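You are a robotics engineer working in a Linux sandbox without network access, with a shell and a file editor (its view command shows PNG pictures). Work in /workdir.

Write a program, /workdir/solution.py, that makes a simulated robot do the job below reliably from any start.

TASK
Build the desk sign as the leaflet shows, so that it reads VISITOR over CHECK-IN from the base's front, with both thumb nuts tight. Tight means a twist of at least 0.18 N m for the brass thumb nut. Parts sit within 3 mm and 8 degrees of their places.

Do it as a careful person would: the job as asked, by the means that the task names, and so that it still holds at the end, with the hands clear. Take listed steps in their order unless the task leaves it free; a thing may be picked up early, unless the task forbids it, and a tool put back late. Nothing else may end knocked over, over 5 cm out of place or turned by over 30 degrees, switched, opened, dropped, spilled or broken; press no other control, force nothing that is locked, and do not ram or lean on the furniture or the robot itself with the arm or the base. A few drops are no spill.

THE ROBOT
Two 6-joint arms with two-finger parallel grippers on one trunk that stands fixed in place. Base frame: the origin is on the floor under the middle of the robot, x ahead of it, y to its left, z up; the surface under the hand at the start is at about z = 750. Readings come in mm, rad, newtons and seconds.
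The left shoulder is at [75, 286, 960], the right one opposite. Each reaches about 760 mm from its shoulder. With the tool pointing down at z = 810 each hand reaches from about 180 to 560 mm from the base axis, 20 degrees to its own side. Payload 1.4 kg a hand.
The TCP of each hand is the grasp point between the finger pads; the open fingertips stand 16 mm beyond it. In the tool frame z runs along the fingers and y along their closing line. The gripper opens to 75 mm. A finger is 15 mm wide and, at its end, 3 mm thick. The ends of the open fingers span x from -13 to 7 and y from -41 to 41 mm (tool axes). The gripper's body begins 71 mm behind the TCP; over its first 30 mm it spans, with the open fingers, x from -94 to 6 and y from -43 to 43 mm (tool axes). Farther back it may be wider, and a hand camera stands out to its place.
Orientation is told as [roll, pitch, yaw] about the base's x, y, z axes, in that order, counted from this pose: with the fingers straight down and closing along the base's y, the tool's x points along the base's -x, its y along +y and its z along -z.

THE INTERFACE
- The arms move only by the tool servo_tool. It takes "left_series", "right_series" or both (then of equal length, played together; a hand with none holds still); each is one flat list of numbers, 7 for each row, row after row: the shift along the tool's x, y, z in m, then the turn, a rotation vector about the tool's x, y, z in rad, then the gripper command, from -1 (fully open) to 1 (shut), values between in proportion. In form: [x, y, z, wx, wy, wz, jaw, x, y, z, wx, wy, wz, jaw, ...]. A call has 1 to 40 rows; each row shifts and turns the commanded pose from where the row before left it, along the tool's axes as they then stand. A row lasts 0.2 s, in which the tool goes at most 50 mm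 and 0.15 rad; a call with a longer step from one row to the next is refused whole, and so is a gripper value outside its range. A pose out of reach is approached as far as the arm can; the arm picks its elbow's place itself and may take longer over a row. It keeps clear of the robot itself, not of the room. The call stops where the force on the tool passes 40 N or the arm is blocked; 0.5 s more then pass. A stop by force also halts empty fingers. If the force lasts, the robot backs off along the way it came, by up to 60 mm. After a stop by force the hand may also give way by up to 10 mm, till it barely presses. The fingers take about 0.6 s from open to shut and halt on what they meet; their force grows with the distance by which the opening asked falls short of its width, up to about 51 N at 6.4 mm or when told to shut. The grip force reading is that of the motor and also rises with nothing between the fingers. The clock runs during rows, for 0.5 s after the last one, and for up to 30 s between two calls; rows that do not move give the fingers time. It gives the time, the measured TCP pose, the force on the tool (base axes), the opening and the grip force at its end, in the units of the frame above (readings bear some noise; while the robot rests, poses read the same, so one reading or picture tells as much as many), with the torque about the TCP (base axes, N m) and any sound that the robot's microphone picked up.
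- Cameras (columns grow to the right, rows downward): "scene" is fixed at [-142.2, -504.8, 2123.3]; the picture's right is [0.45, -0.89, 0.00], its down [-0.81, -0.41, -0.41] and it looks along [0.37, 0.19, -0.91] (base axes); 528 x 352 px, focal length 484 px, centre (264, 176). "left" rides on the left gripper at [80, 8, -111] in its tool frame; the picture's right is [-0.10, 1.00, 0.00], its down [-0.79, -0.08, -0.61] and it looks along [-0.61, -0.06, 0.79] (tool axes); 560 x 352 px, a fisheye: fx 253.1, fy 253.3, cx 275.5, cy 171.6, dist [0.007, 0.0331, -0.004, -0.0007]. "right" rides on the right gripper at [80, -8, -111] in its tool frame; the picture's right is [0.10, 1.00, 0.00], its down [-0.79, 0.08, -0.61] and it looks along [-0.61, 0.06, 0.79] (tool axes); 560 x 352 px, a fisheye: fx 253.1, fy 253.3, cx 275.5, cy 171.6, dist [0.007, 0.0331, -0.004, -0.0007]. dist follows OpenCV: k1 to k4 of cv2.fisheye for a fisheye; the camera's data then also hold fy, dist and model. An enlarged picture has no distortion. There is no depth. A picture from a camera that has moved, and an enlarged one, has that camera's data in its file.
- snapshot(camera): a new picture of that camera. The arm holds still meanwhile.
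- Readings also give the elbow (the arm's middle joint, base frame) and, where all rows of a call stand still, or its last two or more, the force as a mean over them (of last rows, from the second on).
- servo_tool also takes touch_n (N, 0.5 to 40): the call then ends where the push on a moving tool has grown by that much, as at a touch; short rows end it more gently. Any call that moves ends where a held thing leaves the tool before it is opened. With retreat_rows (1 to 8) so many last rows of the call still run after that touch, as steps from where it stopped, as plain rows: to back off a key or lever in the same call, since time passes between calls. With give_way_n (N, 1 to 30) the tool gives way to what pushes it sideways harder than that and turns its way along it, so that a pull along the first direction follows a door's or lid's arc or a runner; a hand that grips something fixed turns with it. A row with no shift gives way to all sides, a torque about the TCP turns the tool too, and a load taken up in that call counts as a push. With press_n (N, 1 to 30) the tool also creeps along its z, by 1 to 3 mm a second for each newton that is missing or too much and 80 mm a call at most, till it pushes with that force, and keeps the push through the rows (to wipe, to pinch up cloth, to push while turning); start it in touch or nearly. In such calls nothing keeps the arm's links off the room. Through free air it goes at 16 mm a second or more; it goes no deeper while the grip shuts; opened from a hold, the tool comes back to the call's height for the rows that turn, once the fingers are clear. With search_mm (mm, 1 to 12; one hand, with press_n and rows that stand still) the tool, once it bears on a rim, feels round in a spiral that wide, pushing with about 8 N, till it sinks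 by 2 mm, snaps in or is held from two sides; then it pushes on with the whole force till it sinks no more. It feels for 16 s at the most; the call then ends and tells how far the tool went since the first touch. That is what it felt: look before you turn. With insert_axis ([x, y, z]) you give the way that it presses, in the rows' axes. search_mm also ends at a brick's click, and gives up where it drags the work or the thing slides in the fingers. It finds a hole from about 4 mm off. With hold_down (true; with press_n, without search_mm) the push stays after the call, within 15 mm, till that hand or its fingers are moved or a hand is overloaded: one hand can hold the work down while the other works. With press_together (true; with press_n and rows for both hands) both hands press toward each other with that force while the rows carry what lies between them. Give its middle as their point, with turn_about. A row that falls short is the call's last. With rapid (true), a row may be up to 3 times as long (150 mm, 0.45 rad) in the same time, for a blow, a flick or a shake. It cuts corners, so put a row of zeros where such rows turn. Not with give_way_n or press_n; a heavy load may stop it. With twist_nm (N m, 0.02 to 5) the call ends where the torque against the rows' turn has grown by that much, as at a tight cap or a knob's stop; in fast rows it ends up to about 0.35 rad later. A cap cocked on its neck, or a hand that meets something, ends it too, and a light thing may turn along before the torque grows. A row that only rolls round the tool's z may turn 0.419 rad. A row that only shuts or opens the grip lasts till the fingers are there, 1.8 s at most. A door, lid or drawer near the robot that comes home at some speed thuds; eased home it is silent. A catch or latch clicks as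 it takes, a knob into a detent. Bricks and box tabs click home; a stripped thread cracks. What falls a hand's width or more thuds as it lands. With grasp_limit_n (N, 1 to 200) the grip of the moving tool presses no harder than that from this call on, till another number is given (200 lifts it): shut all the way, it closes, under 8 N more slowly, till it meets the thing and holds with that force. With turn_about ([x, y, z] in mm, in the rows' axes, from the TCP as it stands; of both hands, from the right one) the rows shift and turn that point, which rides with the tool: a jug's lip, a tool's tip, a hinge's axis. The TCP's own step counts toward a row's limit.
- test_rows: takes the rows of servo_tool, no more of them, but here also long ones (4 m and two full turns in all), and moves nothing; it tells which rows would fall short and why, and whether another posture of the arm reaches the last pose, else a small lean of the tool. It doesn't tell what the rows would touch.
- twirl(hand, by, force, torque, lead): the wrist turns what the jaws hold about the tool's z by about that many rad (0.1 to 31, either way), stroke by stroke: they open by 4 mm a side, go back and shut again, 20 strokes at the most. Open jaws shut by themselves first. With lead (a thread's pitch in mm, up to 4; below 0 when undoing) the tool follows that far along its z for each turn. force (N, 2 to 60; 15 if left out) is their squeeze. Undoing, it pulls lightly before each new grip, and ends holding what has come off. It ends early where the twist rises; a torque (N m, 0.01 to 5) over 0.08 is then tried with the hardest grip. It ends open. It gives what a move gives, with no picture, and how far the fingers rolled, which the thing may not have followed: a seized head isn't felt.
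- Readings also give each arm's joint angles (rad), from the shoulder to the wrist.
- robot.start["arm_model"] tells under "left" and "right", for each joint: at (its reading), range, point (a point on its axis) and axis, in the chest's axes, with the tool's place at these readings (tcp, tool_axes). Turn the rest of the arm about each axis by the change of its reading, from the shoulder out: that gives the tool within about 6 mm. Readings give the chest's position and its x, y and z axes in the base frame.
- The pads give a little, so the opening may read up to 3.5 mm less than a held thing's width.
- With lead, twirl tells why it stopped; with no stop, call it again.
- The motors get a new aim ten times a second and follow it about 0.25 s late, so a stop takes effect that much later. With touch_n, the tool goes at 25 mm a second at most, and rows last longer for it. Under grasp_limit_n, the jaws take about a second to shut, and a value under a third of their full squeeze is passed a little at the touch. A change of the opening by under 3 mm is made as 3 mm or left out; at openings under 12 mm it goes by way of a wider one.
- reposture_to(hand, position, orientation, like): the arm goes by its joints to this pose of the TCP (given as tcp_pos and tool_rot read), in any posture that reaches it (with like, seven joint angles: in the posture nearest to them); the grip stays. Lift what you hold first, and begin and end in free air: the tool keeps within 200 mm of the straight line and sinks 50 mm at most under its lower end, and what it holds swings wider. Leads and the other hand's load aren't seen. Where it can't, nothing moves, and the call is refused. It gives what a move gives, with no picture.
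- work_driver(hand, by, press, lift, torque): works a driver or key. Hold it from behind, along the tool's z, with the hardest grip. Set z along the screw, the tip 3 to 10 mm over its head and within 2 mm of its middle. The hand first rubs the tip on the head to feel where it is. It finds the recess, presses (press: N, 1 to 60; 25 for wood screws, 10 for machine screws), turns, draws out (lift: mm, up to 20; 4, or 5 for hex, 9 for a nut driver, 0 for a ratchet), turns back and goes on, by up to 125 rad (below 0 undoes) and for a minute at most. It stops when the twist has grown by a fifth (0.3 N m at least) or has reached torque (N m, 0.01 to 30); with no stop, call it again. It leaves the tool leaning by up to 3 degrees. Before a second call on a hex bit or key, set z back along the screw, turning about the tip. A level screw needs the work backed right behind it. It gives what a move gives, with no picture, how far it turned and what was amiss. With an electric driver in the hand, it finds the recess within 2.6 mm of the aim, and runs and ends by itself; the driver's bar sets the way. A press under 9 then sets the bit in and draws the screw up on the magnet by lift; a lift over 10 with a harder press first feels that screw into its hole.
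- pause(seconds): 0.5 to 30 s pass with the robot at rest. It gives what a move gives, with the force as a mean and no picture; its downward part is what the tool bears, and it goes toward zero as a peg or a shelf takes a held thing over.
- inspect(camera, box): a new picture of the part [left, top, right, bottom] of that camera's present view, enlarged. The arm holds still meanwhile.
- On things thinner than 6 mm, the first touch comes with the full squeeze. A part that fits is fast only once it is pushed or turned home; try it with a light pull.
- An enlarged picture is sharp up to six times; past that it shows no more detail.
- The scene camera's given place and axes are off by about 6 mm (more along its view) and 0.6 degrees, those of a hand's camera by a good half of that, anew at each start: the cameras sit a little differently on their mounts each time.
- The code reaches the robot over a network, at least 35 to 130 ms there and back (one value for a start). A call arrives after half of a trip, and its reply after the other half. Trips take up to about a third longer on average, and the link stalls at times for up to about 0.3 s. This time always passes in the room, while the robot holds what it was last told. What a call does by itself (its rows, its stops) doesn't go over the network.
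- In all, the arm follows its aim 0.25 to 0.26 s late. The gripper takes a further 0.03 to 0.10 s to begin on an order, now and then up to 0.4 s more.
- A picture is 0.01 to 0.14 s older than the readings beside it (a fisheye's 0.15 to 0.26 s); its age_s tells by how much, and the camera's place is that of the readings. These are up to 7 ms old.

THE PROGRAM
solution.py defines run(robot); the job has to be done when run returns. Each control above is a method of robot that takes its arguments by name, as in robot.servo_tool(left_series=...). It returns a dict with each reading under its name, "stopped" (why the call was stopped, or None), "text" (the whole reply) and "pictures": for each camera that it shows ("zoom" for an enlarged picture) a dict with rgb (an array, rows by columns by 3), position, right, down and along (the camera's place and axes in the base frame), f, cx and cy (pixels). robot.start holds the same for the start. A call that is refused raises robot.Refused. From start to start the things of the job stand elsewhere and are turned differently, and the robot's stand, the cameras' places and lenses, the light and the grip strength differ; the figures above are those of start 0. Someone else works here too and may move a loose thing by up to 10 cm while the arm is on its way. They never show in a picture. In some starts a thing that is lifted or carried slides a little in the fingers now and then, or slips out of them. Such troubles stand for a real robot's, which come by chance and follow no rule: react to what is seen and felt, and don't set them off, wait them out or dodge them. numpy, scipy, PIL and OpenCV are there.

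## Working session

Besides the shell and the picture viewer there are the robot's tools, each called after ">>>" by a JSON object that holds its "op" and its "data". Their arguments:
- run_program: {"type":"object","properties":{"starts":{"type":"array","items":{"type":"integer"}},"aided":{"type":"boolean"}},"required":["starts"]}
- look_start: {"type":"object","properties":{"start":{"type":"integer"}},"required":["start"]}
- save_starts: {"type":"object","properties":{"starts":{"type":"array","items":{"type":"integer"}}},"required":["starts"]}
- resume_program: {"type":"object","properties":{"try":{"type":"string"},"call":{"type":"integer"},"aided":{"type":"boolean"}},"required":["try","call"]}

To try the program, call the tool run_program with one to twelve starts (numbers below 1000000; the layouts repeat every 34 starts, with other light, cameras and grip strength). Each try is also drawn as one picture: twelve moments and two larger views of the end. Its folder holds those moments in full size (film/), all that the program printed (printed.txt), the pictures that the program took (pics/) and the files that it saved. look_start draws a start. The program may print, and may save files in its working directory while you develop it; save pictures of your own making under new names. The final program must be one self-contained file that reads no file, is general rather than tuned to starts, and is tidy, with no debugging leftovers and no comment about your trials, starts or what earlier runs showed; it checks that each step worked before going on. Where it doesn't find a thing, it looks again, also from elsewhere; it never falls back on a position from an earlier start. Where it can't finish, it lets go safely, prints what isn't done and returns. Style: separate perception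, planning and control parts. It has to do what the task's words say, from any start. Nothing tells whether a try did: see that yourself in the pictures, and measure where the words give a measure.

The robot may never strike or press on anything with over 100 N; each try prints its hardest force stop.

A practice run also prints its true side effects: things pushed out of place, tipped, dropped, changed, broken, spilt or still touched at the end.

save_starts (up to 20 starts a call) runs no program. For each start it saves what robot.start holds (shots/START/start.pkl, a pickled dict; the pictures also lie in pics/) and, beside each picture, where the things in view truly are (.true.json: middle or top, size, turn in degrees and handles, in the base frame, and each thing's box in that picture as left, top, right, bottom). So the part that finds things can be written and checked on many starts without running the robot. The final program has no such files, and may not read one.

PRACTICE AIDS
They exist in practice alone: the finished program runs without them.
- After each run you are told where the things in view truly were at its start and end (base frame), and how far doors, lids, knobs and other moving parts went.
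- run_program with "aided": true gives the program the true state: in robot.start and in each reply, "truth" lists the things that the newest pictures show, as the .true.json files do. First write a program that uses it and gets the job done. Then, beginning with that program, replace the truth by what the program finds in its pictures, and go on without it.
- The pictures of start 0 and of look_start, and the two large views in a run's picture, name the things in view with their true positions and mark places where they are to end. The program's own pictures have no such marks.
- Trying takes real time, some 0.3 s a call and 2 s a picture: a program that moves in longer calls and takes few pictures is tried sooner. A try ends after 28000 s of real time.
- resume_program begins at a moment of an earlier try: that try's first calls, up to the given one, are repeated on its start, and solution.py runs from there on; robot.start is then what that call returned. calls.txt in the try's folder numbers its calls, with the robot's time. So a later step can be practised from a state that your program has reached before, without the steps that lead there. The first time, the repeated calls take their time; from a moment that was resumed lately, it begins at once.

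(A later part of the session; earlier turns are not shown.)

```bash
cd /workdir; cat src/45_adjust.py src/50_find.py
```

```text
# ======================================================================================
# Perception: fitting arms and things to what is seen
# ======================================================================================

WOBBLE = np.r_[[0.08 * DEG] * 3, [0.35] * 3]
FREE = np.r_[[30 * DEG] * 3, [30.0] * 3]
LEVEL = np.r_[1e-5, 1e-5, 30 * DEG, 30.0, 30.0, 10.0]
ON_LEVEL = np.r_[LEVEL[:5], 1e-3]
UPRIGHT = np.r_[0.3 * DEG, 0.3 * DEG, 30 * DEG, 30.0, 30.0, 3.0]
SPOT_HEIGHT, SPOT_SPREAD = DESK + 28, 6.0


def spread_along(pose, spread):
    """A spread that is given in a pose's own axes."""
    return np.kron(np.eye(2), pose[:3, :3]) * spread


def misfit(sighting):
    """Errors of a sighting, and how they change with the camera's and the thing's twist."""
    picture, thing = sighting.picture, sighting.thing
    world = transform(thing.pose, sighting.points)
    local = (world - picture.eye) @ picture.pose[:3, :3]
    normals = sighting.normals / np.linalg.norm(local, axis=1, keepdims=True)
    turned = normals @ picture.pose[:3, :3].T
    return ((normals * local).sum(1), -np.c_[np.cross(local, normals), normals],
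            np.c_[np.cross(world - thing.place, turned), turned])


def agreement(sightings):
    """About the share of the expected edge points that were found where they belong."""
    good = sum(np.exp(-(misfit(s)[0] / 3)**2).sum() for s in sightings if len(s.points))
    return good / max(sum(s.expected for s in sightings), 1)


def adjust(sightings, loose, arms=(), wobble=WOBBLE, rounds=4, tolerance=1.5):
    """Robust least squares over arm errors, single pictures' poses and things' poses.

    `loose` maps each thing that may move to its expected pose and the spread about it: six
    numbers for the base's axes, or a matrix whose columns are the twists of one spread.
    """
    loose = {thing: (pose, np.diag(spread) if spread.ndim == 1 else spread)
             for thing, (pose, spread) in loose.items()}
    sightings = [s for s in sightings if len(s.points)]
    pictures = [] if wobble is None else list(dict.fromkeys(s.picture for s in sightings))
    columns, size = {}, 0
    for key, count in [*((a, len(Arm.SPREAD)) for a in arms), *((k, 6) for k in [*pictures, *loose])]:
        columns[key] = np.arange(size, size + count)
        size += count
    for _ in range(rounds):
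        matrix, gradient = np.eye(size), np.zeros(size)
        for arm in arms:
            gradient[columns[arm]] = (arm.errors - Arm.TYPICAL) / Arm.SPREAD
        for picture in pictures:
            gradient[columns[picture]] = picture.wobble / wobble
        for thing, (expected, spread) in loose.items():
            gradient[columns[thing]] = np.linalg.solve(spread, difference(expected, thing.pose))
        for sighting in sightings:
            picture, thing = sighting.picture, sighting.thing
            errors, by_camera, by_thing = misfit(sighting)
            blocks = []
            if isinstance(thing, Fingertips):
                blocks.append((columns[picture.arm][Arm.MOUNT], by_camera * Arm.SPREAD[Arm.MOUNT]))
            else:
                if picture in columns:
                    blocks.append((columns[picture], by_camera * wobble))
                if picture.arm in columns:
                    if picture.response is None:
                        picture.response = picture.arm.camera_response(picture.joints, picture.preload)
                    blocks.append((columns[picture.arm], by_camera @ picture.response))
                if thing in loose:
                    blocks.append((columns[thing], by_thing @ loose[thing][1]))
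            if not blocks:
                continue
            index = np.concatenate([b[0] for b in blocks])
            slopes = np.concatenate([b[1] for b in blocks], axis=1)
            weighted = slopes.T / (1 + (errors / tolerance)**2)
            matrix[np.ix_(index, index)] += weighted @ slopes
            gradient[index] += weighted @ errors
        step = -np.linalg.solve(matrix, gradient)
        for arm in arms:
            arm.errors = arm.errors + step[columns[arm]] * Arm.SPREAD
        for picture in pictures:
            picture.wobble = picture.wobble + step[columns[picture]] * wobble
            picture.update()
        for thing, (_, spread) in loose.items():
            thing.pose = nudged(thing.pose, spread @ step[columns[thing]])


def refine(thing, pictures, others, reaches, spread=FREE, far=480.0):
    """Fit a thing's pose to its edges in pictures whose poses stay; gives the agreement."""
    pictures = [p for p in pictures if np.linalg.norm(p.eye - thing.place) < far]
    expected, sightings = thing.pose, []
    for reach in reaches:
        sightings = [p.sight(thing, reach, others) for p in pictures]
        adjust(sightings, {thing: (expected, spread)}, wobble=None, rounds=3, tolerance=max(1.5, reach))
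    return agreement(sightings)


def sight_fingers(arm, pictures):
    """Fit the camera's mount to the fingers, which stay dark while all else changes."""
    picture = copy.copy(pictures[0])
    picture.rgb = np.sort([p.rgb for p in pictures], axis=0)[-2]
    for reach in (9, 5, 2.5, 1.5):
        sighting = picture.sight(Fingertips(picture), reach)
        adjust([sighting], {}, [arm], tolerance=max(1.5, 2 * reach))
    for other in pictures:
        other.update()
    return sighting


def tile_spots(picture):
    """Middles of the blue patches that have a tile's size, as pixels."""
    count, labels, stats, middles = cv2.connectedComponentsWithStats(picture.mask("blue"))
    cut = np.bincount(labels[picture.mask("open") == 0], minlength=count) > 0
    distance = np.linalg.norm(picture.on_level(middles, SPOT_HEIGHT) - picture.eye, axis=1)
    area = stats[:, cv2.CC_STAT_AREA] * (distance / picture.focal[0])**2
    return middles[~cut & (distance < 520) & (area > 250) & (area < 2200)]


def align_roughly(arm, pictures):
    """Fit an arm's errors so that the tiles fall on the same spots in all its pictures."""
    spots = [tile_spots(p) for p in pictures]
    owner = np.concatenate([np.full(len(s), i) for i, s in enumerate(spots)])
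    responses = [p.pose[:3, :3] @ arm.camera_response(p.joints, p.preload).reshape(2, 3, -1)
                 for p in pictures]
    free = np.ones(len(Arm.SPREAD), bool)
    free[Arm.MOUNT] = False
    rise = np.zeros(len(owner))
    for width in (22, 18, 15, 12, 10, 8, 6, 5, 4, 4, 3, 3):
        places, slopes, leans = [], [], []
        for picture, pixels, (turn, move) in zip(pictures, spots, responses):
            rays = picture.on_level(pixels, SPOT_HEIGHT) - picture.eye
            motion = move + np.cross(turn.T, rays[:, None]).transpose(0, 2, 1)
            motion -= (rays / rays[:, 2:])[:, :, None] * motion[:, 2:]
            places.append((picture.eye + rays)[:, :2])
            slopes.append(motion[:, :2] * free)
            leans.append(SPOT_SPREAD * rays[:, :2] / rays[:, 2:])
        places, slopes, leans = map(np.concatenate, (places, slopes, leans))
        lifted = places + leans * rise[:, None]
        first, second = cKDTree(lifted).query_pairs(3 * width, output_type="ndarray").T
        weights = np.exp(-((lifted[first] - lifted[second])**2).sum(1) / (2 * width**2))
        weights *= owner[first] != owner[second]
        links = coo_matrix((weights > 0.3, (first, second)), (len(owner),) * 2).toarray()
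        count, group = connected_components(links, directed=False)
        slopes = np.concatenate([slopes, leans[:, :, None] * np.eye(count)[group][:, None]], axis=2)
        slopes = slopes[first] - slopes[second]
        weighted = (slopes * weights[:, None, None] / (3 * width**2)).reshape(-1, slopes.shape[2]).T
        matrix = np.eye(len(weighted)) + weighted @ slopes.reshape(-1, len(weighted))
        gradient = np.r_[free * (arm.errors - Arm.TYPICAL) / Arm.SPREAD, np.zeros(count)]
        step = -np.linalg.solve(matrix, gradient + weighted @ (places[first] - places[second]).ravel())
        arm.errors = arm.errors + step[:len(free)] * Arm.SPREAD
        rise = step[len(free):][group]
        for picture in pictures:
            picture.update()

# ======================================================================================
# Perception: finding the things
# ======================================================================================

WORK_LOW, WORK_HIGH = np.array([100.0, -860.0]), np.array([800.0, 600.0])


def level_grid(height, step, low=WORK_LOW, high=WORK_HIGH):
    x, y = np.meshgrid(np.arange(low[0], high[0], step), np.arange(low[1], high[1], step),
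                       indexing="ij")
    return np.stack([x, y, np.full_like(x, height)], -1)


def poll(pictures, name, points, far=480.0, things=()):
    """In how many pictures each point is seen, and in what share of them it has that colour."""
    views, hits = np.zeros(points.shape[:-1]), np.zeros(points.shape[:-1])
    for picture in pictures:
        near = ((points - picture.eye)**2).sum(-1) < far**2
        if near.any():
            seen, hit = picture.shows(name, points[near])
            clear = ~picture.hidden(points[near], things)
            views[near] += seen & clear
            hits[near] += hit & clear
    return views, hits / np.maximum(views, 1)


def shades(pictures, points, far):
    """The log brightness of the points in each picture, masked where they aren't seen."""
    layers = []
    for picture in pictures:
        seen = picture.shows("open", points)[0] & (((points - picture.eye)**2).sum(-1) < far**2)
        grey = np.log(sample(picture.rgb.mean(2), picture.project(points)) + 6)
        layers.append(np.ma.array(grey, mask=~seen))
    return np.ma.stack(layers)


def match_pattern(evidence, grid, pattern, yaws, apart, count):
    """The best poses on the desk of a pattern in a map, with their scores."""
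    step = grid[1, 0, 0] - grid[0, 0, 0]
    offsets = level_grid(0, step, (-190, -190), (190.5, 190.5))
    best, turn = np.full(evidence.shape, -np.inf), np.zeros(evidence.shape)
    for yaw in yaws:
        kernel = sum(weight * region / region.sum() for weight, region
                     in pattern(*np.moveaxis(offsets @ rot_z(yaw), 2, 0)[:2]))
        score = cv2.filter2D(evidence.astype(np.float32), -1, kernel.astype(np.float32),
                             borderType=cv2.BORDER_CONSTANT)
        turn[score > best] = yaw
        best = np.maximum(best, score)
    matches = []
    for _ in range(count):
        cell = np.unravel_index(best.argmax(), best.shape)
        pose = frame(rot_z(turn[cell]), (*grid[cell][:2], DESK))
        matches.append((best[cell], pose))
        best[np.all(np.abs(transform(inverse(pose), grid)[..., :2]) < apart, axis=-1)] = -np.inf
    return matches


def wood_strips(pictures, half_width, height, yaws):
    """Poses on the desk of the long wooden strips, the most distinct first."""
    def pattern(x, y):
        across, along = np.abs(x) - half_width, np.abs(y) - HALF_LENGTH
        return ((1.0, (across < 0) & (along < 0)), (-0.8, (np.abs(across - 11) < 9) & (along < 0)),
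                (-0.2, (across < 0) & (np.abs(along - 11) < 9)))

    grid = level_grid(DESK + height, 2.0)
    near_views, near_share = poll(pictures, "wood", grid)
    views, share = poll(pictures, "wood", grid, 750.0)
    evidence = (2 * np.where(near_views > 0, near_share, share) - 1) * (views > 0)
    return [pose for score, pose in match_pattern(evidence, grid, pattern, yaws, (24, 300), 6)
            if score > 0.6]


def find_base(pictures):
    """The strip that bears the posts."""
    def post_score(pose):
        scores = []
        for post in Base.posts:
            around = level_grid(0, 3.0, (-9, -9), (10, 10)) + (*post, 0)
            points = transform(pose, around[:, :, None] + np.arange(30, 110, 10)[:, None] * UP)
            scores.append(poll(pictures, "brass", points)[1].mean(-1).max())
        return max(scores) + min(scores)

    strips = wood_strips(pictures, 20, BASE_TOP - 6, np.arange(-45, 46, 1.5) * DEG)
    scores = [post_score(pose) for pose in strips]
    return Base(strips[np.argmax(scores)]) if scores and max(scores) > 0.5 else None


def find_rails(pictures, base):
    """The rails that lie about: for each kind the one that fits best."""
    found = {}
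    for pose in wood_strips(pictures, 14, 20, np.arange(-90, 90, 1.5) * DEG):
        if np.abs(transform(inverse(base.pose), pose[:3, 3])[0]) < 25:
            continue
        rails = [Rail(raised(pose, 14), slotted) for slotted in (False, True)]
        fits = [refine(rail, pictures, [base], (8, 5, 3, 2), LEVEL, 650) for rail in rails]
        slotted = int(fits[1] > 0.6 and fits[1] > fits[0] - 0.15)
        if fits[slotted] > max(0.5, found.get(slotted, (0,))[0]):
            found[slotted] = fits[slotted], rails[slotted]
    return [rail for _, rail in found.values()]


def find_trays(pictures):
    def pattern(x, y):
        inside = np.maximum(np.abs(x) - 100, np.abs(y) - 85)
        slot = np.min([np.maximum(np.abs(x - a) - 6.5, np.abs(y - b) - 15.5) for a, b in Tray.slots], 0)
        return ((-1.0, slot < 0), (1.0, (slot > 1) & (slot < 8)),
                (1.0, np.abs(inside + 4) < 3), (-1.0, np.abs(inside - 4) < 3))

    grid = level_grid(DESK + TRAY_TOP, 2.0)
    layers = shades(pictures, grid, 430.0)
    detail = np.ma.stack([layer - cv2.blur(layer.data, (15, 15)) for layer in layers])
    evidence = np.clip(detail.mean(0).filled(0), -0.12, 0.12)
    matches = match_pattern(evidence, grid, pattern, np.arange(-30, 31, 1.5) * DEG, (170, 150), 2)
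    return [Tray(pose) for score, pose in matches if score > 0.1]


def find_leaflet(pictures, base):
    """The leaning plane behind the base that shows the leaflet's dark plan of the sign."""
    def board(x, y, yaw):
        return base.pose @ frame(rot_z(yaw), (x, y, 0))

    step, low = 4.0, np.array([130.0, -330.0, 0.0])
    volume = np.stack([level_grid(z, step, low[:2], (450, 260)) for z in np.arange(0, 84, step)], 2)
    layers = shades(pictures, transform(base.pose, volume), 620.0)
    shade = (layers - np.ma.median(layers.reshape(len(layers), -1), axis=1)[:, None, None, None])
    shade = shade.mean(0).filled(0)
    y, z = (a.ravel() for a in np.meshgrid(np.arange(-215, -4, 5.0), np.arange(18, 90, 3.0)))
    border = np.maximum(np.abs(y + 102) - 92, np.abs(z - 54) - 22)
    dark, light = np.abs(border + 4) < 3, np.abs(border - 5) < 4
    probes = transform(Leaflet.face, np.c_[0 * y, y, z][dark | light])
    weights = (light / light.sum() - dark / dark.sum())[dark | light]
    places = level_grid(0, 3.0, (150, -90), (350, 110)).reshape(-1, 3)
    results = []
    for yaw in np.arange(-20, 21, 2) * DEG:
        cells = (places[:, None] + probes @ rot_z(yaw).T - low) / step
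        scores = ndimage.map_coordinates(shade, np.moveaxis(cells, 2, 0), order=1) @ weights
        results.append((scores.max(), *places[scores.argmax(), :2], yaw))
    score, *where = max(results)
    return Leaflet(board(*where)) if score > 0.25 else None


def settled(pose, within=5 * DEG):
    """The pose set level if it is nearly so, and whether it was."""
    axis = np.abs(pose[2, :3]).argmax()
    upright = pose[:3, axis] * np.sign(pose[2, axis])
    if upright[2] < np.cos(within):
        return pose, False
    turn = unit(np.cross(upright, UP)) * np.arccos(min(upright[2], 1))
    return nudged(pose, np.r_[turn, 0, 0, 0]), True


def coloured_spots(pictures, colour, known, heights):
    """Spots that have the colour in nearly all the pictures that show them."""
    spots = []
    for height in heights:
        grid = level_grid(DESK + height, 3.0)
        views, share = poll(pictures, colour, grid, 520.0)
        marked = (views >= 2) & (share > 0.65)
        for thing in known:
            marked[marked] = thing.distance(grid[marked]) > 5
        labels = ndimage.label(marked)[0]
        weight = ndimage.uniform_filter(marked * 1.0, 5) * marked
        while weight.max() > 0.35:
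            cell = np.unravel_index(weight.argmax(), weight.shape)
            around = (np.linalg.norm(grid - grid[cell], axis=-1) < 30) & (labels == labels[cell])
            spot = grid[around].mean(0)
            weight[around] = 0
            if all(np.linalg.norm((spot - other)[:2]) > 22 for other in spots):
                spots.append(spot)
    return spots


class Hull:
    """The volume around a spot that has a colour in all pictures."""

    STEP = 2.5

    def __init__(self, pictures, colour, spot):
        self.low = np.r_[spot[:2] - 50, DESK - 10]
        heights = np.arange(self.low[2], spot[2] + 55, self.STEP)
        volume = np.stack([level_grid(z, self.STEP, self.low, self.low + 101) for z in heights], 2)
        self.share = np.clip((poll(pictures, colour, volume, 520.0)[1] - 0.4) / 0.5, 0, 1)

    def fill(self, inside, shell, axes, origins):
        """For many poses, how well a shape's inner points are in and its outer points are out."""
        points = np.einsum("nij,pj->inp", axes, np.r_[inside, shell]) + origins.T[:, :, None]
        values = ndimage.map_coordinates(self.share, (points - self.low[:, None, None]) / self.STEP,
                                         order=1)
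        sunk = np.maximum(DESK + 1 - points[2, :, :len(inside)].min(1), 0)
        return values[:, :len(inside)].mean(1) - 0.7 * values[:, len(inside):].mean(1) - 0.05 * sunk

    def best_pose(self, inside, shell, axes, origins, spread):
        """Improve the best of these poses by random steps; gives its score and the pose."""
        random = np.random.default_rng(0)
        for scale in (1, 0.8, 0.6, 0.4, 0.25):
            parents = np.repeat(np.argsort(-self.fill(inside, shell, axes, origins))[:5], 30)
            steps = random.normal(0, scale, (len(parents), 6)) * spread
            steps[::30] = 0
            axes = Rotation.from_rotvec(steps[:, :3]).as_matrix() @ axes[parents]
            origins = origins[parents] + steps[:, 3:]
        scores = self.fill(inside, shell, axes, origins)
        return scores.max(), frame(axes[scores.argmax()], origins[scores.argmax()])


def tile_guesses(hull, spot, plain):
    """Likely poses of a tile: standing, on its side, flat, and leaning."""
    lattice = np.array(list(itertools.product((-1, 0, 1), (-1, -0.4, 0.4, 1), (-1, -0.5, 0, 0.5, 1))))
    inside = lattice * (TILE / 2 - 2)
    shell = np.concatenate([np.where(np.arange(3) == k, lattice * (TILE / 2 + 3.5), inside)[
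        np.abs(lattice[:, k]) == 1] for k in range(3)])
    random, count, level, leaning = np.random.default_rng(0), 700, [], []
    for rest, size in zip((np.eye(3), rot_x(np.pi / 2), rot_y(np.pi / 2)), TILE[::-1]):
        axes = Rotation.from_euler("z", random.uniform(0, np.pi, count)).as_matrix() @ rest
        floors = random.choice([0, 0, TRAY_FLOOR, TRAY_TOP, BASE_TOP], count)
        origins = np.c_[spot[:2] + random.uniform(-13, 13, (count, 2)), DESK + floors + size / 2]
        level.append((*hull.best_pose(inside, shell, axes, origins, np.r_[0, 0, 0.15, 2.5, 2.5, 0]), LEVEL))
        if plain:
            break
        leaning.append((*hull.best_pose(inside, shell, axes, origins, np.r_[[0.2] * 3, [3.0] * 3]), FREE))
    return level[:1] + sorted(level[1:], key=lambda g: -g[0]) + sorted(leaning, key=lambda g: -g[0])


def nut_guesses(hull, spot, plain):
    """Likely poses of a nut: upright, and with its axis in other directions."""
    inside = np.r_[circle(10.5, 6, 10), circle(10.5, -1, 10), circle(5, 3, 5), circle(7, -6, 8)]
    shell = np.r_[circle(16, 6, 12), circle(16, -1, 12), circle(7, 11, 6), circle(13, -7, 8),
                  circle(6, -11, 5)]
    random, count, guesses = np.random.default_rng(0), 200, []
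    turns = [rot_z(yaw * DEG) @ rot_y(tilt * DEG)
             for tilt in (45, 90, 135) for yaw in range(0, 360, 45)] + [rot_y(np.pi)]
    for turn in [np.eye(3), *turns * (not plain)]:
        origins = np.c_[spot[:2] + random.uniform(-9, 9, (count, 2)), DESK + random.uniform(8, 32, count)]
        pose = hull.best_pose(inside, shell, np.tile(turn, (count, 1, 1)), origins, np.r_[0, 0, 0, 2, 2, 2])
        guesses.append((*pose, FREE if guesses else LEVEL))
    return guesses[:1] + sorted(guesses[1:], key=lambda g: -g[0])[:12]


def fit_at(kind, pictures, spot, others, plain=False):
    """The tile or nut at a spot, with how well it agrees; the plainest pose that fits wins."""
    guess = tile_guesses if kind is Tile else nut_guesses
    guesses = guess(Hull(pictures, kind.colour, spot), spot, plain)
    top, best = max(guess[0] for guess in guesses), (0.0, None)
    for score, pose, spread in guesses:
        if score < max(0.25, top - 0.25):
            continue
        thing = kind(pose)
        fit = refine(thing, pictures, others, (4, 2.5, 2), spread, 520.0)
        if fit > best[0] + (0.06 if spread is FREE and best[1] and settled(best[1].pose)[1] else 0):
            best = fit, thing
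        if best[0] > 0.78:
            break
    return best


def find_loose(kind, pictures, others, plain=False, least=0.3):
    """The tiles, or the nuts, that the pictures show besides those among the other things."""
    found = []
    known = [t for t in others if isinstance(t, (kind, Leaflet)) or (kind is Nut and isinstance(t, Base))]
    for spot in coloured_spots(pictures, kind.colour, known, (19, 8, 32)):
        if any(thing.distance(spot) < 3 for thing in found):
            continue
        fit, thing = fit_at(kind, pictures, spot, [*others, *found], plain)
        if fit > least and all(t.distance(thing.place) > 3 for t in [*found, *known]):
            found.append(thing)
    return found


def resting(thing):
    """What is expected of a thing's pose: level if it nearly is so, on the desk if near it."""
    pose, level = settled(thing.pose, 4 * DEG)
    if not level:
        return thing.pose, FREE
    lift = pose[2, 3] - DESK - (np.abs(pose[2, :3]) @ TILE / 2 if isinstance(thing, Tile) else 0)
    if isinstance(thing, Base) or (isinstance(thing, Tile) and abs(lift) < 2):
        return raised(pose, -lift), ON_LEVEL
    return pose, LEVEL


def sight_all(pictures, things, reach, others=()):
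    return [p.sight(thing, reach, [*things, *others]) for p in pictures for thing in things
            if np.linalg.norm(p.eye - thing.place) < 480 + min(thing.radius, 170)]


def calibrate_arm(arm, pictures):
    """Fit one arm's errors to its own pictures; gives its fingers' sighting and its base."""
    def standing(tile):
        return raised(settled(tile.pose)[0], SPOT_HEIGHT - 2 - tile.place[2]), UPRIGHT

    fingers = sight_fingers(arm, pictures)
    align_roughly(arm, pictures)
    tiles = find_loose(Tile, pictures, [], plain=True, least=0.4)
    for reach in (5, 4, 3):
        sightings = sight_all(pictures, tiles, reach)
        adjust([fingers, *sightings], {t: standing(t) for t in tiles}, [arm], tolerance=reach)
        tiles = [t for t in tiles if agreement([s for s in sightings if s.thing is t]) > 0.4]
    base = find_base(pictures)
    if base is not None:
        refine(base, pictures, tiles, (10, 6, 4), np.r_[[2 * DEG] * 3, [10.0] * 3], 700)
        level = frame(rot_z(heading(base.pose[:3, 0])), (*base.place[:2], DESK))
        for reach in (4, 3):
            loose = {base: (level, ON_LEVEL), **{t: standing(t) for t in tiles}}
            sightings = sight_all(pictures, [base, *tiles], reach)
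            adjust([fingers, *sightings], loose, [arm], tolerance=reach)
        if agreement([s for s in sightings if s.thing is base]) < 0.3:
            base = None
    return fingers, base


def move_arm(arm, pictures, motion):
    """Carry an arm's model, with its pictures, by a rigid motion of the room."""
    foot = shift(*arm.foot)
    moved = inverse(foot) @ motion @ foot @ twist_frame(arm.errors[Arm.FOOT])
    arm.errors[Arm.FOOT] = np.r_[rotation_vector(moved), moved[:3, 3]]
    for picture in pictures:
        picture.update()
```

```bash
cd /workdir; cat src/55_letters.py src/60_scene.py src/70_plan.py
```

```text
# ======================================================================================
# Perception: the letters
# ======================================================================================

FACE_STEP, GLYPH_HALF, GLYPH_PLAY = 0.5, np.array([12.0, 16.5]), 2.5
HALF_TURNS = frame(rot_x(np.pi)), frame(rot_z(np.pi))


def face_points(half):
    """A grid on a tile's letter face: rows downward, columns to the reader's right."""
    right, down = np.meshgrid(*(np.arange(-h, h + 0.1, FACE_STEP) for h in half))
    return np.stack([np.full_like(right, -TILE[0] / 2 - 0.7), -right, -down], -1)


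@functools.lru_cache(maxsize=None)
def glyph(letter):
    spots = -face_points(GLYPH_HALF)[..., 1:] * [1, -1]
    lines = [np.linspace(a, b, 40) for stroke in STROKES[letter] for a, b in zip(stroke, stroke[1:])]
    distance = cKDTree(np.concatenate(lines)).query(spots)[0]
    return (1 / (1 + np.exp((distance - 2.2) / 0.4))).astype(np.float32)


def face_view(picture, pose, others):
    """A tile's letter face as it would look from straight ahead, and the pixels per mm in the
    worse direction; None if it can't be seen."""
    points = transform(pose, face_points(GLYPH_HALF + GLYPH_PLAY))
    probes, way = points[10:-9:8, 10:-9:8], picture.eye - pose[:3, 3]
    facing = -unit(way) @ pose[:3, 0]
    if facing < 0.2 or not np.all(picture.shows("open", probes)[0] & ~picture.hidden(probes, others)):
        return None, 0.0
    red = sample(picture.rgb[..., 0], picture.project(points))
    return red, facing * picture.focal[0] / np.linalg.norm(way)


def marking(view):
    """How much the brightest marks on a face stand out."""
    low, high = np.percentile(view[12:-12, 12:-12] + 6, (30, 96))
    return np.log(high / low)


def guess_face(tile, pictures, others):
    """Turn a tile's frame so that the face that more likely bears the letter is toward -x."""
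    def evidence(pose):
        views = [face_view(picture, pose, others) for picture in pictures]
        view, detail = max(views, key=lambda view: view[1])
        return detail * (min(marking(view), 0.7) - 0.35) if detail else 0.0

    tile.pose = max((tile.pose, tile.pose @ HALF_TURNS[1]), key=evidence)


def read_face(tile, picture, others):
    """The letter on a tile's -x face and whether it is upside down there; "" for a blank
    face, None if it can't be told."""
    seen = Tile(tile.pose)
    refine(seen, [picture], others, (4, 2), np.r_[[1 * DEG] * 3, 2.0, 2.0, 1.0])
    view, detail = face_view(picture, seen.pose, others)
    if detail < 0.8:
        return None, False
    if marking(view) < 0.25:
        return "", False
    scores = sorted((cv2.matchTemplate(np.rot90(view, 2 * turned).copy(), glyph(letter),
                                       cv2.TM_CCOEFF_NORMED).max(), letter, turned)
                    for letter in STROKES for turned in range(1 + (letter not in SAME_UPSIDE_DOWN)))
    (second, _, _), (best, letter, turned) = scores[-2:]
    return (letter if best > 0.7 and best > second + 0.04 else None), bool(turned)


# ======================================================================================
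# Perception: the scene
# ======================================================================================

PART_COUNTS = {Tile: len(LOWER_ROW + UPPER_ROW), Nut: 2, Rail: 2}
ON_SPOT = np.r_[1e-5, 1e-5, 1 * DEG, 3.0, 3.0, 1.0]


class Scene:
    """What is on the desk: the base, other things that stay, loose parts and built-in parts."""

    def __init__(self, surveys):
        """Fit the arms and all things to the pictures of both arms, the leading arm's first."""
        fingers, bases = zip(*(calibrate_arm(arm, pictures) for arm, pictures in surveys.items()))
        if None in bases:
            raise Trouble("the base is not seen")
        self.base, self.loose, self.built = bases[0], [], []
        for (arm, pictures), base in zip(surveys.items(), bases):
            move_arm(arm, pictures, self.base.pose @ inverse(base.pose))
        pictures = sum(surveys.values(), [])
        self.trays = find_trays(pictures)
        self.fixtures = [*self.trays, *filter(None, [find_leaflet(pictures, self.base)])]
        self.loose += find_rails(pictures, self.base)
        self.loose += find_loose(Tile, pictures, self.things())
        fitted = [self.base, *self.loose]
        for reach in (3, 2):
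            sightings = sight_all(pictures, fitted, reach, self.fixtures)
            adjust([*fingers, *sightings], {thing: resting(thing) for thing in fitted}, list(surveys))
        self.loose += find_loose(Nut, pictures, self.things())
        for tile in self.all_loose(Tile):
            guess_face(tile, pictures, self.things(tile))
        stand = Stand(np.eye(4))
        refine(stand, pictures, [], (20, 10, 5, 3), ON_LEVEL, 1500)
        self.extent = ConvexHull(np.concatenate(
            [thing.corners for thing in [self.base, *self.trays, *self.loose]])[:, :2]).equations
        self.fixtures += [stand, *map(self._cradle_under, self.all_loose(Rail))]

    def _cradle_under(self, rail):
        yaw = np.arctan(np.tan(heading(rail.pose[:3, 0])))
        return Cradle(frame(rot_z(yaw), (*rail.place[:2], DESK)) @ shift(-31 if rail.slotted else 31, 0, 0))

    def things(self, *without):
        return [t for t in [self.base, *self.fixtures, *self.loose, *self.built] if t not in without]

    def all_loose(self, kind):
        return [thing for thing in self.loose if isinstance(thing, kind)]

    def lacks(self, kind):
        return sum(isinstance(thing, kind) for thing in self.things()) < PART_COUNTS[kind]

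    def forget(self, thing):
        self.loose = [t for t in self.loose if t is not thing]
        self.built = [t for t in self.built if t is not thing]

    def build_in(self, thing, pose):
        self.forget(thing)
        self.built.append(thing)
        thing.pose = pose

    def gone(self, pictures, views):
        """The loose things whose colour is missing where they should be."""
        def is_gone(thing):
            core = transform(thing.pose, thing.core)
            count, share = poll(pictures, thing.colour, core, 400.0, self.things(thing))
            return count.mean() >= 0.8 * views and share[count > 0].mean() < 0.55

        return [thing for thing in self.loose if is_gone(thing)]

    def update(self, pictures):
        """Forget what is gone, and find what is lacking."""
        for thing in self.gone(pictures, 2):
            self.forget(thing)
        if self.lacks(Rail):
            known = [thing.slotted for thing in self.things() if isinstance(thing, Rail)]
            self.loose += [rail for rail in find_rails(pictures, self.base) if rail.slotted not in known]
        for tile in find_loose(Tile, pictures, self.things()):
            guess_face(tile, pictures, self.things())
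            self.loose.append(tile)
        if self.lacks(Nut):
            self.loose += find_loose(Nut, pictures, self.things())

    def confirm(self, thing, picture):
        """Correct a loose thing's place by a close picture; it must be about where it was."""
        before = thing.pose
        spread = np.r_[LEVEL[:5], 0.5] * (1, 1, 0.2, 0.3, 0.3, 1)
        fit = refine(thing, [picture], self.things(), (7, 4, 2), spread)
        turn, move = np.linalg.norm(difference(before, thing.pose).reshape(2, 3), axis=1)
        if fit < 0.5 or turn > 12 * DEG or move > 10:
            raise Trouble(f"{thing.name} is not where it was", thing)

    def as_seen(self, thing, picture, *without):
        """A copy of a fixed thing, placed as it lies for the camera that took this picture."""
        seen = copy.copy(thing)
        if refine(seen, [picture], self.things(thing, *without), (4, 2, 1), ON_SPOT) < 0.3:
            raise Trouble("the sign is not seen where it should be")
        return seen

    def rise(self, thing, point, host, picture):
        """How far a point of a built-in part is seen over its place; inf if the part isn't there."""
        seen = copy.copy(thing)
        seen.pose = expected = self.as_seen(host, picture).pose @ inverse(host.pose) @ thing.pose
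        lever = max(np.linalg.norm(point), 60.0)
        spread = np.r_[2.0 / lever, 1 * DEG, 0.5 / lever, 0.5, 0.5, 3.0]
        fit = refine(seen, [picture], self.things(thing), (6, 3, 1.5), spread)
        return (transform(seen.pose, point) - transform(expected, point))[2] if fit > 0.4 else np.inf


def find_in_hand(thing, grip, picture):
    """Where a held thing is in the tool's frame; it may have slid along the pads."""
    def fit_from(slide, reaches, scale):
        thing.pose = picture.tool @ twist_frame(slide) @ grip
        spread = np.r_[0.5 * DEG, scale * DEG, 0.5 * DEG, scale, 0.5, scale]
        fit = refine(thing, [picture], [], reaches, spread_along(picture.tool, spread))
        return fit, thing.pose

    best = fit_from(np.zeros(6), (3, 2, 1), 1.0)
    if best[0] < 0.7:
        slides = [np.array([0, turn * DEG, 0, x, 0, z])
                  for turn in (0, -15, 15) for x, z in ((0, 0), (-6, 0), (6, 0), (0, -6), (0, 6), (0, 12))]
        other = max((fit_from(slide, (6, 3, 2, 1), 3.0) for slide in slides), key=lambda found: found[0])
        best = other if other[0] > best[0] + 0.1 else best
    fit, thing.pose = best
    if fit < 0.35:
        raise Trouble(f"{thing.name} is not seen in the hand")
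    return inverse(picture.tool) @ thing.pose


# ======================================================================================
# Planning: free space and routes
# ======================================================================================

APPROACH, LIFT = 70.0, 35.0
TIGHT, ROOMY = 2.0, 16.0
CARRY_POSTURE = np.array([0.0, 0.1, 1.6, np.pi - 1.7, 0.0, 0.0])


def surface_points(solid, step):
    """Points on the faces of a solid that is a box, or two rectangles joined by planes."""
    corners = solid.corners.reshape(2, 2, 2, 3)
    shares = [np.linspace(0, 1, int(np.abs(np.diff(corners, axis=k)).max() / step) + 2) for k in range(3)]
    weights = [np.c_[1 - share, share] for share in shares]
    points = np.einsum("ia,jb,kc,abcx->ijkx", *weights, corners)
    outer = np.ones(points.shape[:3], bool)
    outer[1:-1, 1:-1, 1:-1] = False
    return points[outer]


@functools.lru_cache(maxsize=None)
def gripper_points(gap):
    """Points on the fingers, the body, the wrist and the camera, in the tool's frame."""
    *fingers, body, wrist = gripper_solids(gap)
    camera = [Solid.box((7, -25, -150), (55, 25, -101)), Solid.box((55, -30, -150), (110, 30, -96))]
    rings = [circle(32, z, 12, (-44, 0)) for z in range(-200, -101, 25)]
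    return np.concatenate([*(surface_points(finger, 7.0) for finger in fingers),
                           *(surface_points(piece, 9.0) for piece in [body, *camera]), *rings])


def load_points(thing, grip):
    """Points on a held thing, in the tool's frame."""
    points = [s.corners if len(s.corners) > 8 else surface_points(s, 8.0) for s in thing.solids]
    return transform(grip, np.concatenate(points))


class Obstacles:
    """The desk and the convex pieces of some things, for quick questions of distance."""

    def __init__(self, things):
        pieces = [(thing.pose, solid) for thing in things for solid in thing.bulk]
        corners = [transform(pose, solid.corners) for pose, solid in pieces]
        self.low, self.high = np.array([(c.min(0), c.max(0)) for c in corners]).transpose(1, 0, 2)
        self.planes = [solid.planes @ inverse(pose) for pose, solid in pieces]

    def clearance(self, points, limit=40.0):
        """The least distance from the points to anything, up to a limit."""
        low, high = points.min(0), points.max(0)
        room = min(limit, low[2] - DESK)
        gaps = np.maximum(self.low - high, low - self.high).max(1)
        for k in np.flatnonzero(gaps < max(room, 0)):
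            reach = max(room, 0)
            near = points[points[:, 2] < self.high[k, 2] + reach]
            near = near[np.all((near > self.low[k] - reach) & (near < self.high[k] + reach), 1)]
            if len(near):
                room = min(room, (near @ self.planes[k][:, :3].T + self.planes[k][:, 3]).max(1).min())
        return room

    def allow_links(self, arm, joints):
        skeleton = arm.skeleton(joints)
        return self.clearance(np.r_[np.linspace(skeleton[1], skeleton[2], 6), skeleton[3:]], 51.0) > 50

    def allow(self, arm, joints, points, needed):
        """Whether a posture keeps the tool's points that far from all, and the links clear."""
        return (self.clearance(transform(arm.true_tool(joints), points), needed + 1) > needed
                and self.allow_links(arm, joints))

    def allow_leg(self, arm, start, end, points, needed):
        """The same for the straight way between two postures."""
        count = int(np.abs((end - start) * [500, 500, 450, 300, 250, 200]).max() / 12) + 2
        way = np.linspace(start, end, count)[np.argsort(np.arange(count) * 0.618 % 1)]
        return all(self.allow(arm, joints, points, needed) for joints in way)


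def backed(tool, distance):
    return tool @ shift(0, 0, -distance)


def escapes(arm, joints, points, obstacles):
    """Ways up from a posture into roomy space, as (cost, postures)."""
    tool = arm.true_tool(joints)
    needed = min(obstacles.clearance(transform(tool, points)) - 1.5, ROOMY)
    inward = -unit(np.r_[(tool[:3, 3] - arm.foot)[:2], 0])
    ways = [(0.0, [joints])] if needed == ROOMY else []
    for lean in (0.0, 0.7, -0.4):
        last = joints
        for height in (20, 45, 75, 110, 150, 190):
            step = arm.joints_for(shift(*(height * (UP + lean * inward))) @ tool)
            if step is None or not obstacles.allow_leg(arm, last, step, points, needed):
                break
            if obstacles.allow(arm, step, points, ROOMY):
                ways.append((height * (1 + abs(lean)), [joints, step]))
            last = step
    for cost, way in list(ways):
        high = CARRY_POSTURE.copy()
        high[[0, 5]] = way[-1][[0, 5]]
        ways.append((cost + 400, [*way, high]))
    return ways


def plan_route(arm, start, goal, points, obstacles):
    """The lowest clear route between two postures, as a list of postures; None if none."""
    pairs = itertools.product(*(escapes(arm, end, points, obstacles) for end in (start, goal)))
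    known = {}
    for (_, up), (_, down) in sorted(pairs, key=lambda pair: pair[0][0] + pair[1][0]):
        legs = [*(way[-2:] for way in (up, down) if way[-1][1] == CARRY_POSTURE[1]), (up[-1], down[-1])]
        for leg in legs:
            key = np.array(leg).tobytes()
            if key not in known:
                known[key] = obstacles.allow_leg(arm, *leg, points, ROOMY)
            if not known[key]:
                break
        else:
            return [*up[1:], *down[::-1]]
    return None


# ======================================================================================
# Planning: where to look from
# ======================================================================================

SURVEY = {
    "left": [(440, 220, 975, 95, 0, -10), (270, 160, 985, 75, 0, 0), (380, 40, 975, 40, 0, -12),
             (290, 30, 985, -15, 0, -10), (260, 130, 960, -80, 0, 0), (450, 130, 960, -90, -15, 10),
             (460, 330, 975, -95, 10, 0), (260, 400, 975, -85, 0, 0), (240, 330, 985, -20, 0, 0)],
    "right": [(290, -230, 985, 0, 0, 0), (250, -60, 975, 30, -8, 0), (400, -120, 975, -60, 0, 15),
              (430, -330, 965, -105, 0, 0), (260, -380, 985, -100, 10, 0), (400, -500, 965, -115, 0, 10),
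              (220, -560, 975, -50, -5, 0), (260, -660, 975, 35, 0, 0), (470, -540, 975, 65, 5, -12),
              (250, -440, 960, 75, -10, 0), (430, -300, 950, 95, 0, 0), (330, -140, 945, 100, -20, 0),
              (250, -230, 985, 115, 10, -15)]}
PARKED = {"left": (200, 520, 985, 55), "right": (200, -520, 985, -55)}

Target = namedtuple("Target", "thing points normal facing used apart")


def read_posture(arm, place):
    """The joints for a place given as x, y, z and yaw, pitch, roll in degrees."""
    return arm.backward(tool_down(place[:3], *np.array(place[3:]) * DEG))


def survey_postures(arm, attempt):
    """High postures from which one arm sees its half of the desk; others at each attempt."""
    change = np.array([0.1 * np.sin(2.2 * attempt), 0, 0.03 * (attempt % 3), 0, 0, 0])
    postures = [read_posture(arm, place) + change for place in SURVEY[arm.side]]
    return [joints * [1, 1, 1, 1, 1, 1 - 0.25 * (attempt % 2)] for joints in postures]


def face_target(tile, used):
    """A tile's letter face, to be seen from ahead, and not again from the places used."""
    return Target(tile, transform(tile.pose, face_points(GLYPH_HALF)[::22, ::24].reshape(-1, 3)),
                  -tile.pose[:3, 0], (0.4, 1.0), used, 15 * DEG)


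def spot_target(thing, place, size, used):
    """What is at a place, to be seen aslant from above, and from another side than before."""
    return Target(thing, place + np.r_[circle(size, 4, 4), [(0, 0, 4)]], UP, (0.55, 0.93), used, 40 * DEG)


class Lookouts:
    """Postures all over the desk from which one arm's camera can look."""

    def __init__(self, arm, lens, base):
        self.arm, self.lens = arm, lens
        reaches = [arm.backward(tool_down((60 + out, arm.foot[1], height), 0, pitch * DEG))
                   for out in (170, 250, 330, 400, 460, 520) for height in (860, 940)
                   for pitch in (-25, 0, 20)]
        postures = np.array([joints + np.array([azimuth, 0, 0, 0, 0, spin]) * DEG for joints in reaches
                             for azimuth in range(-72, 73, 12) for spin in range(-108, 109, 36)])
        postures = postures[joint_room(postures) > 0.05]
        tools = np.array([arm.true_tool(joints) for joints in postures])
        x, y = tools[:, :2, 3].T
        keep = (x > 170) & (x < base.place[0] + 190) & (np.abs(y - base.place[1]) < 520)
        keep &= y * np.sign(arm.foot[1]) > -220
        self.postures, self.cameras = postures[keep], tools[keep] @ arm.true_mount()

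    def worths(self, target):
        """How well each lookout shows a target, if nothing is in between."""
        eyes, middle = self.cameras[:, :3, 3], target.points.mean(0)
        local = np.einsum("npi,nij->npj", target.points - eyes[:, None], self.cameras[:, :3, :3])
        good = self.lens.shows_at("open", self.lens.pixels(local))[0].all(1)
        good &= (unit(local)[..., 2] > 0.68).all(1)
        ways, distance = unit(eyes - middle), np.linalg.norm(eyes - middle, axis=1)
        facing = ways @ target.normal
        good &= (facing > target.facing[0]) & (facing < target.facing[1]) & (distance < 520)
        for eye in target.used:
            good &= ways @ unit(eye - middle) < np.cos(target.apart)
        return good * (1 + np.minimum(facing, 0.7) * 250 / np.maximum(distance, 200))

    def choose(self, targets, scene, joints):
        """The best lookout for these targets: its score, its posture and the targets it shows."""
        worths = np.array([self.worths(target) for target in targets]).T
        effort = (np.abs(self.postures - joints) * [0.4, 0.3, 0.3, 0.2, 0.2, 0.15]).max(1)
        hopes = np.where(worths.any(1), worths.sum(1) - effort, -np.inf)
        obstacles, best = Obstacles(scene.things()), (-np.inf, None, [])
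        for k in np.argsort(-hopes)[:300]:
            if hopes[k] <= best[0]:
                break
            if obstacles.allow(self.arm, self.postures[k], gripper_points(MAX_GAP), 30.0):
                view = self.lens.seen_from(self.postures[k])
                shown = [i for i in np.flatnonzero(worths[k])
                         if not view.hidden(targets[i].points, scene.things(targets[i].thing), 1.5).any()]
                score = worths[k, shown].sum() - effort[k]
                if shown and score > best[0]:
                    best = score, self.postures[k], [targets[i] for i in shown]
        return best
```

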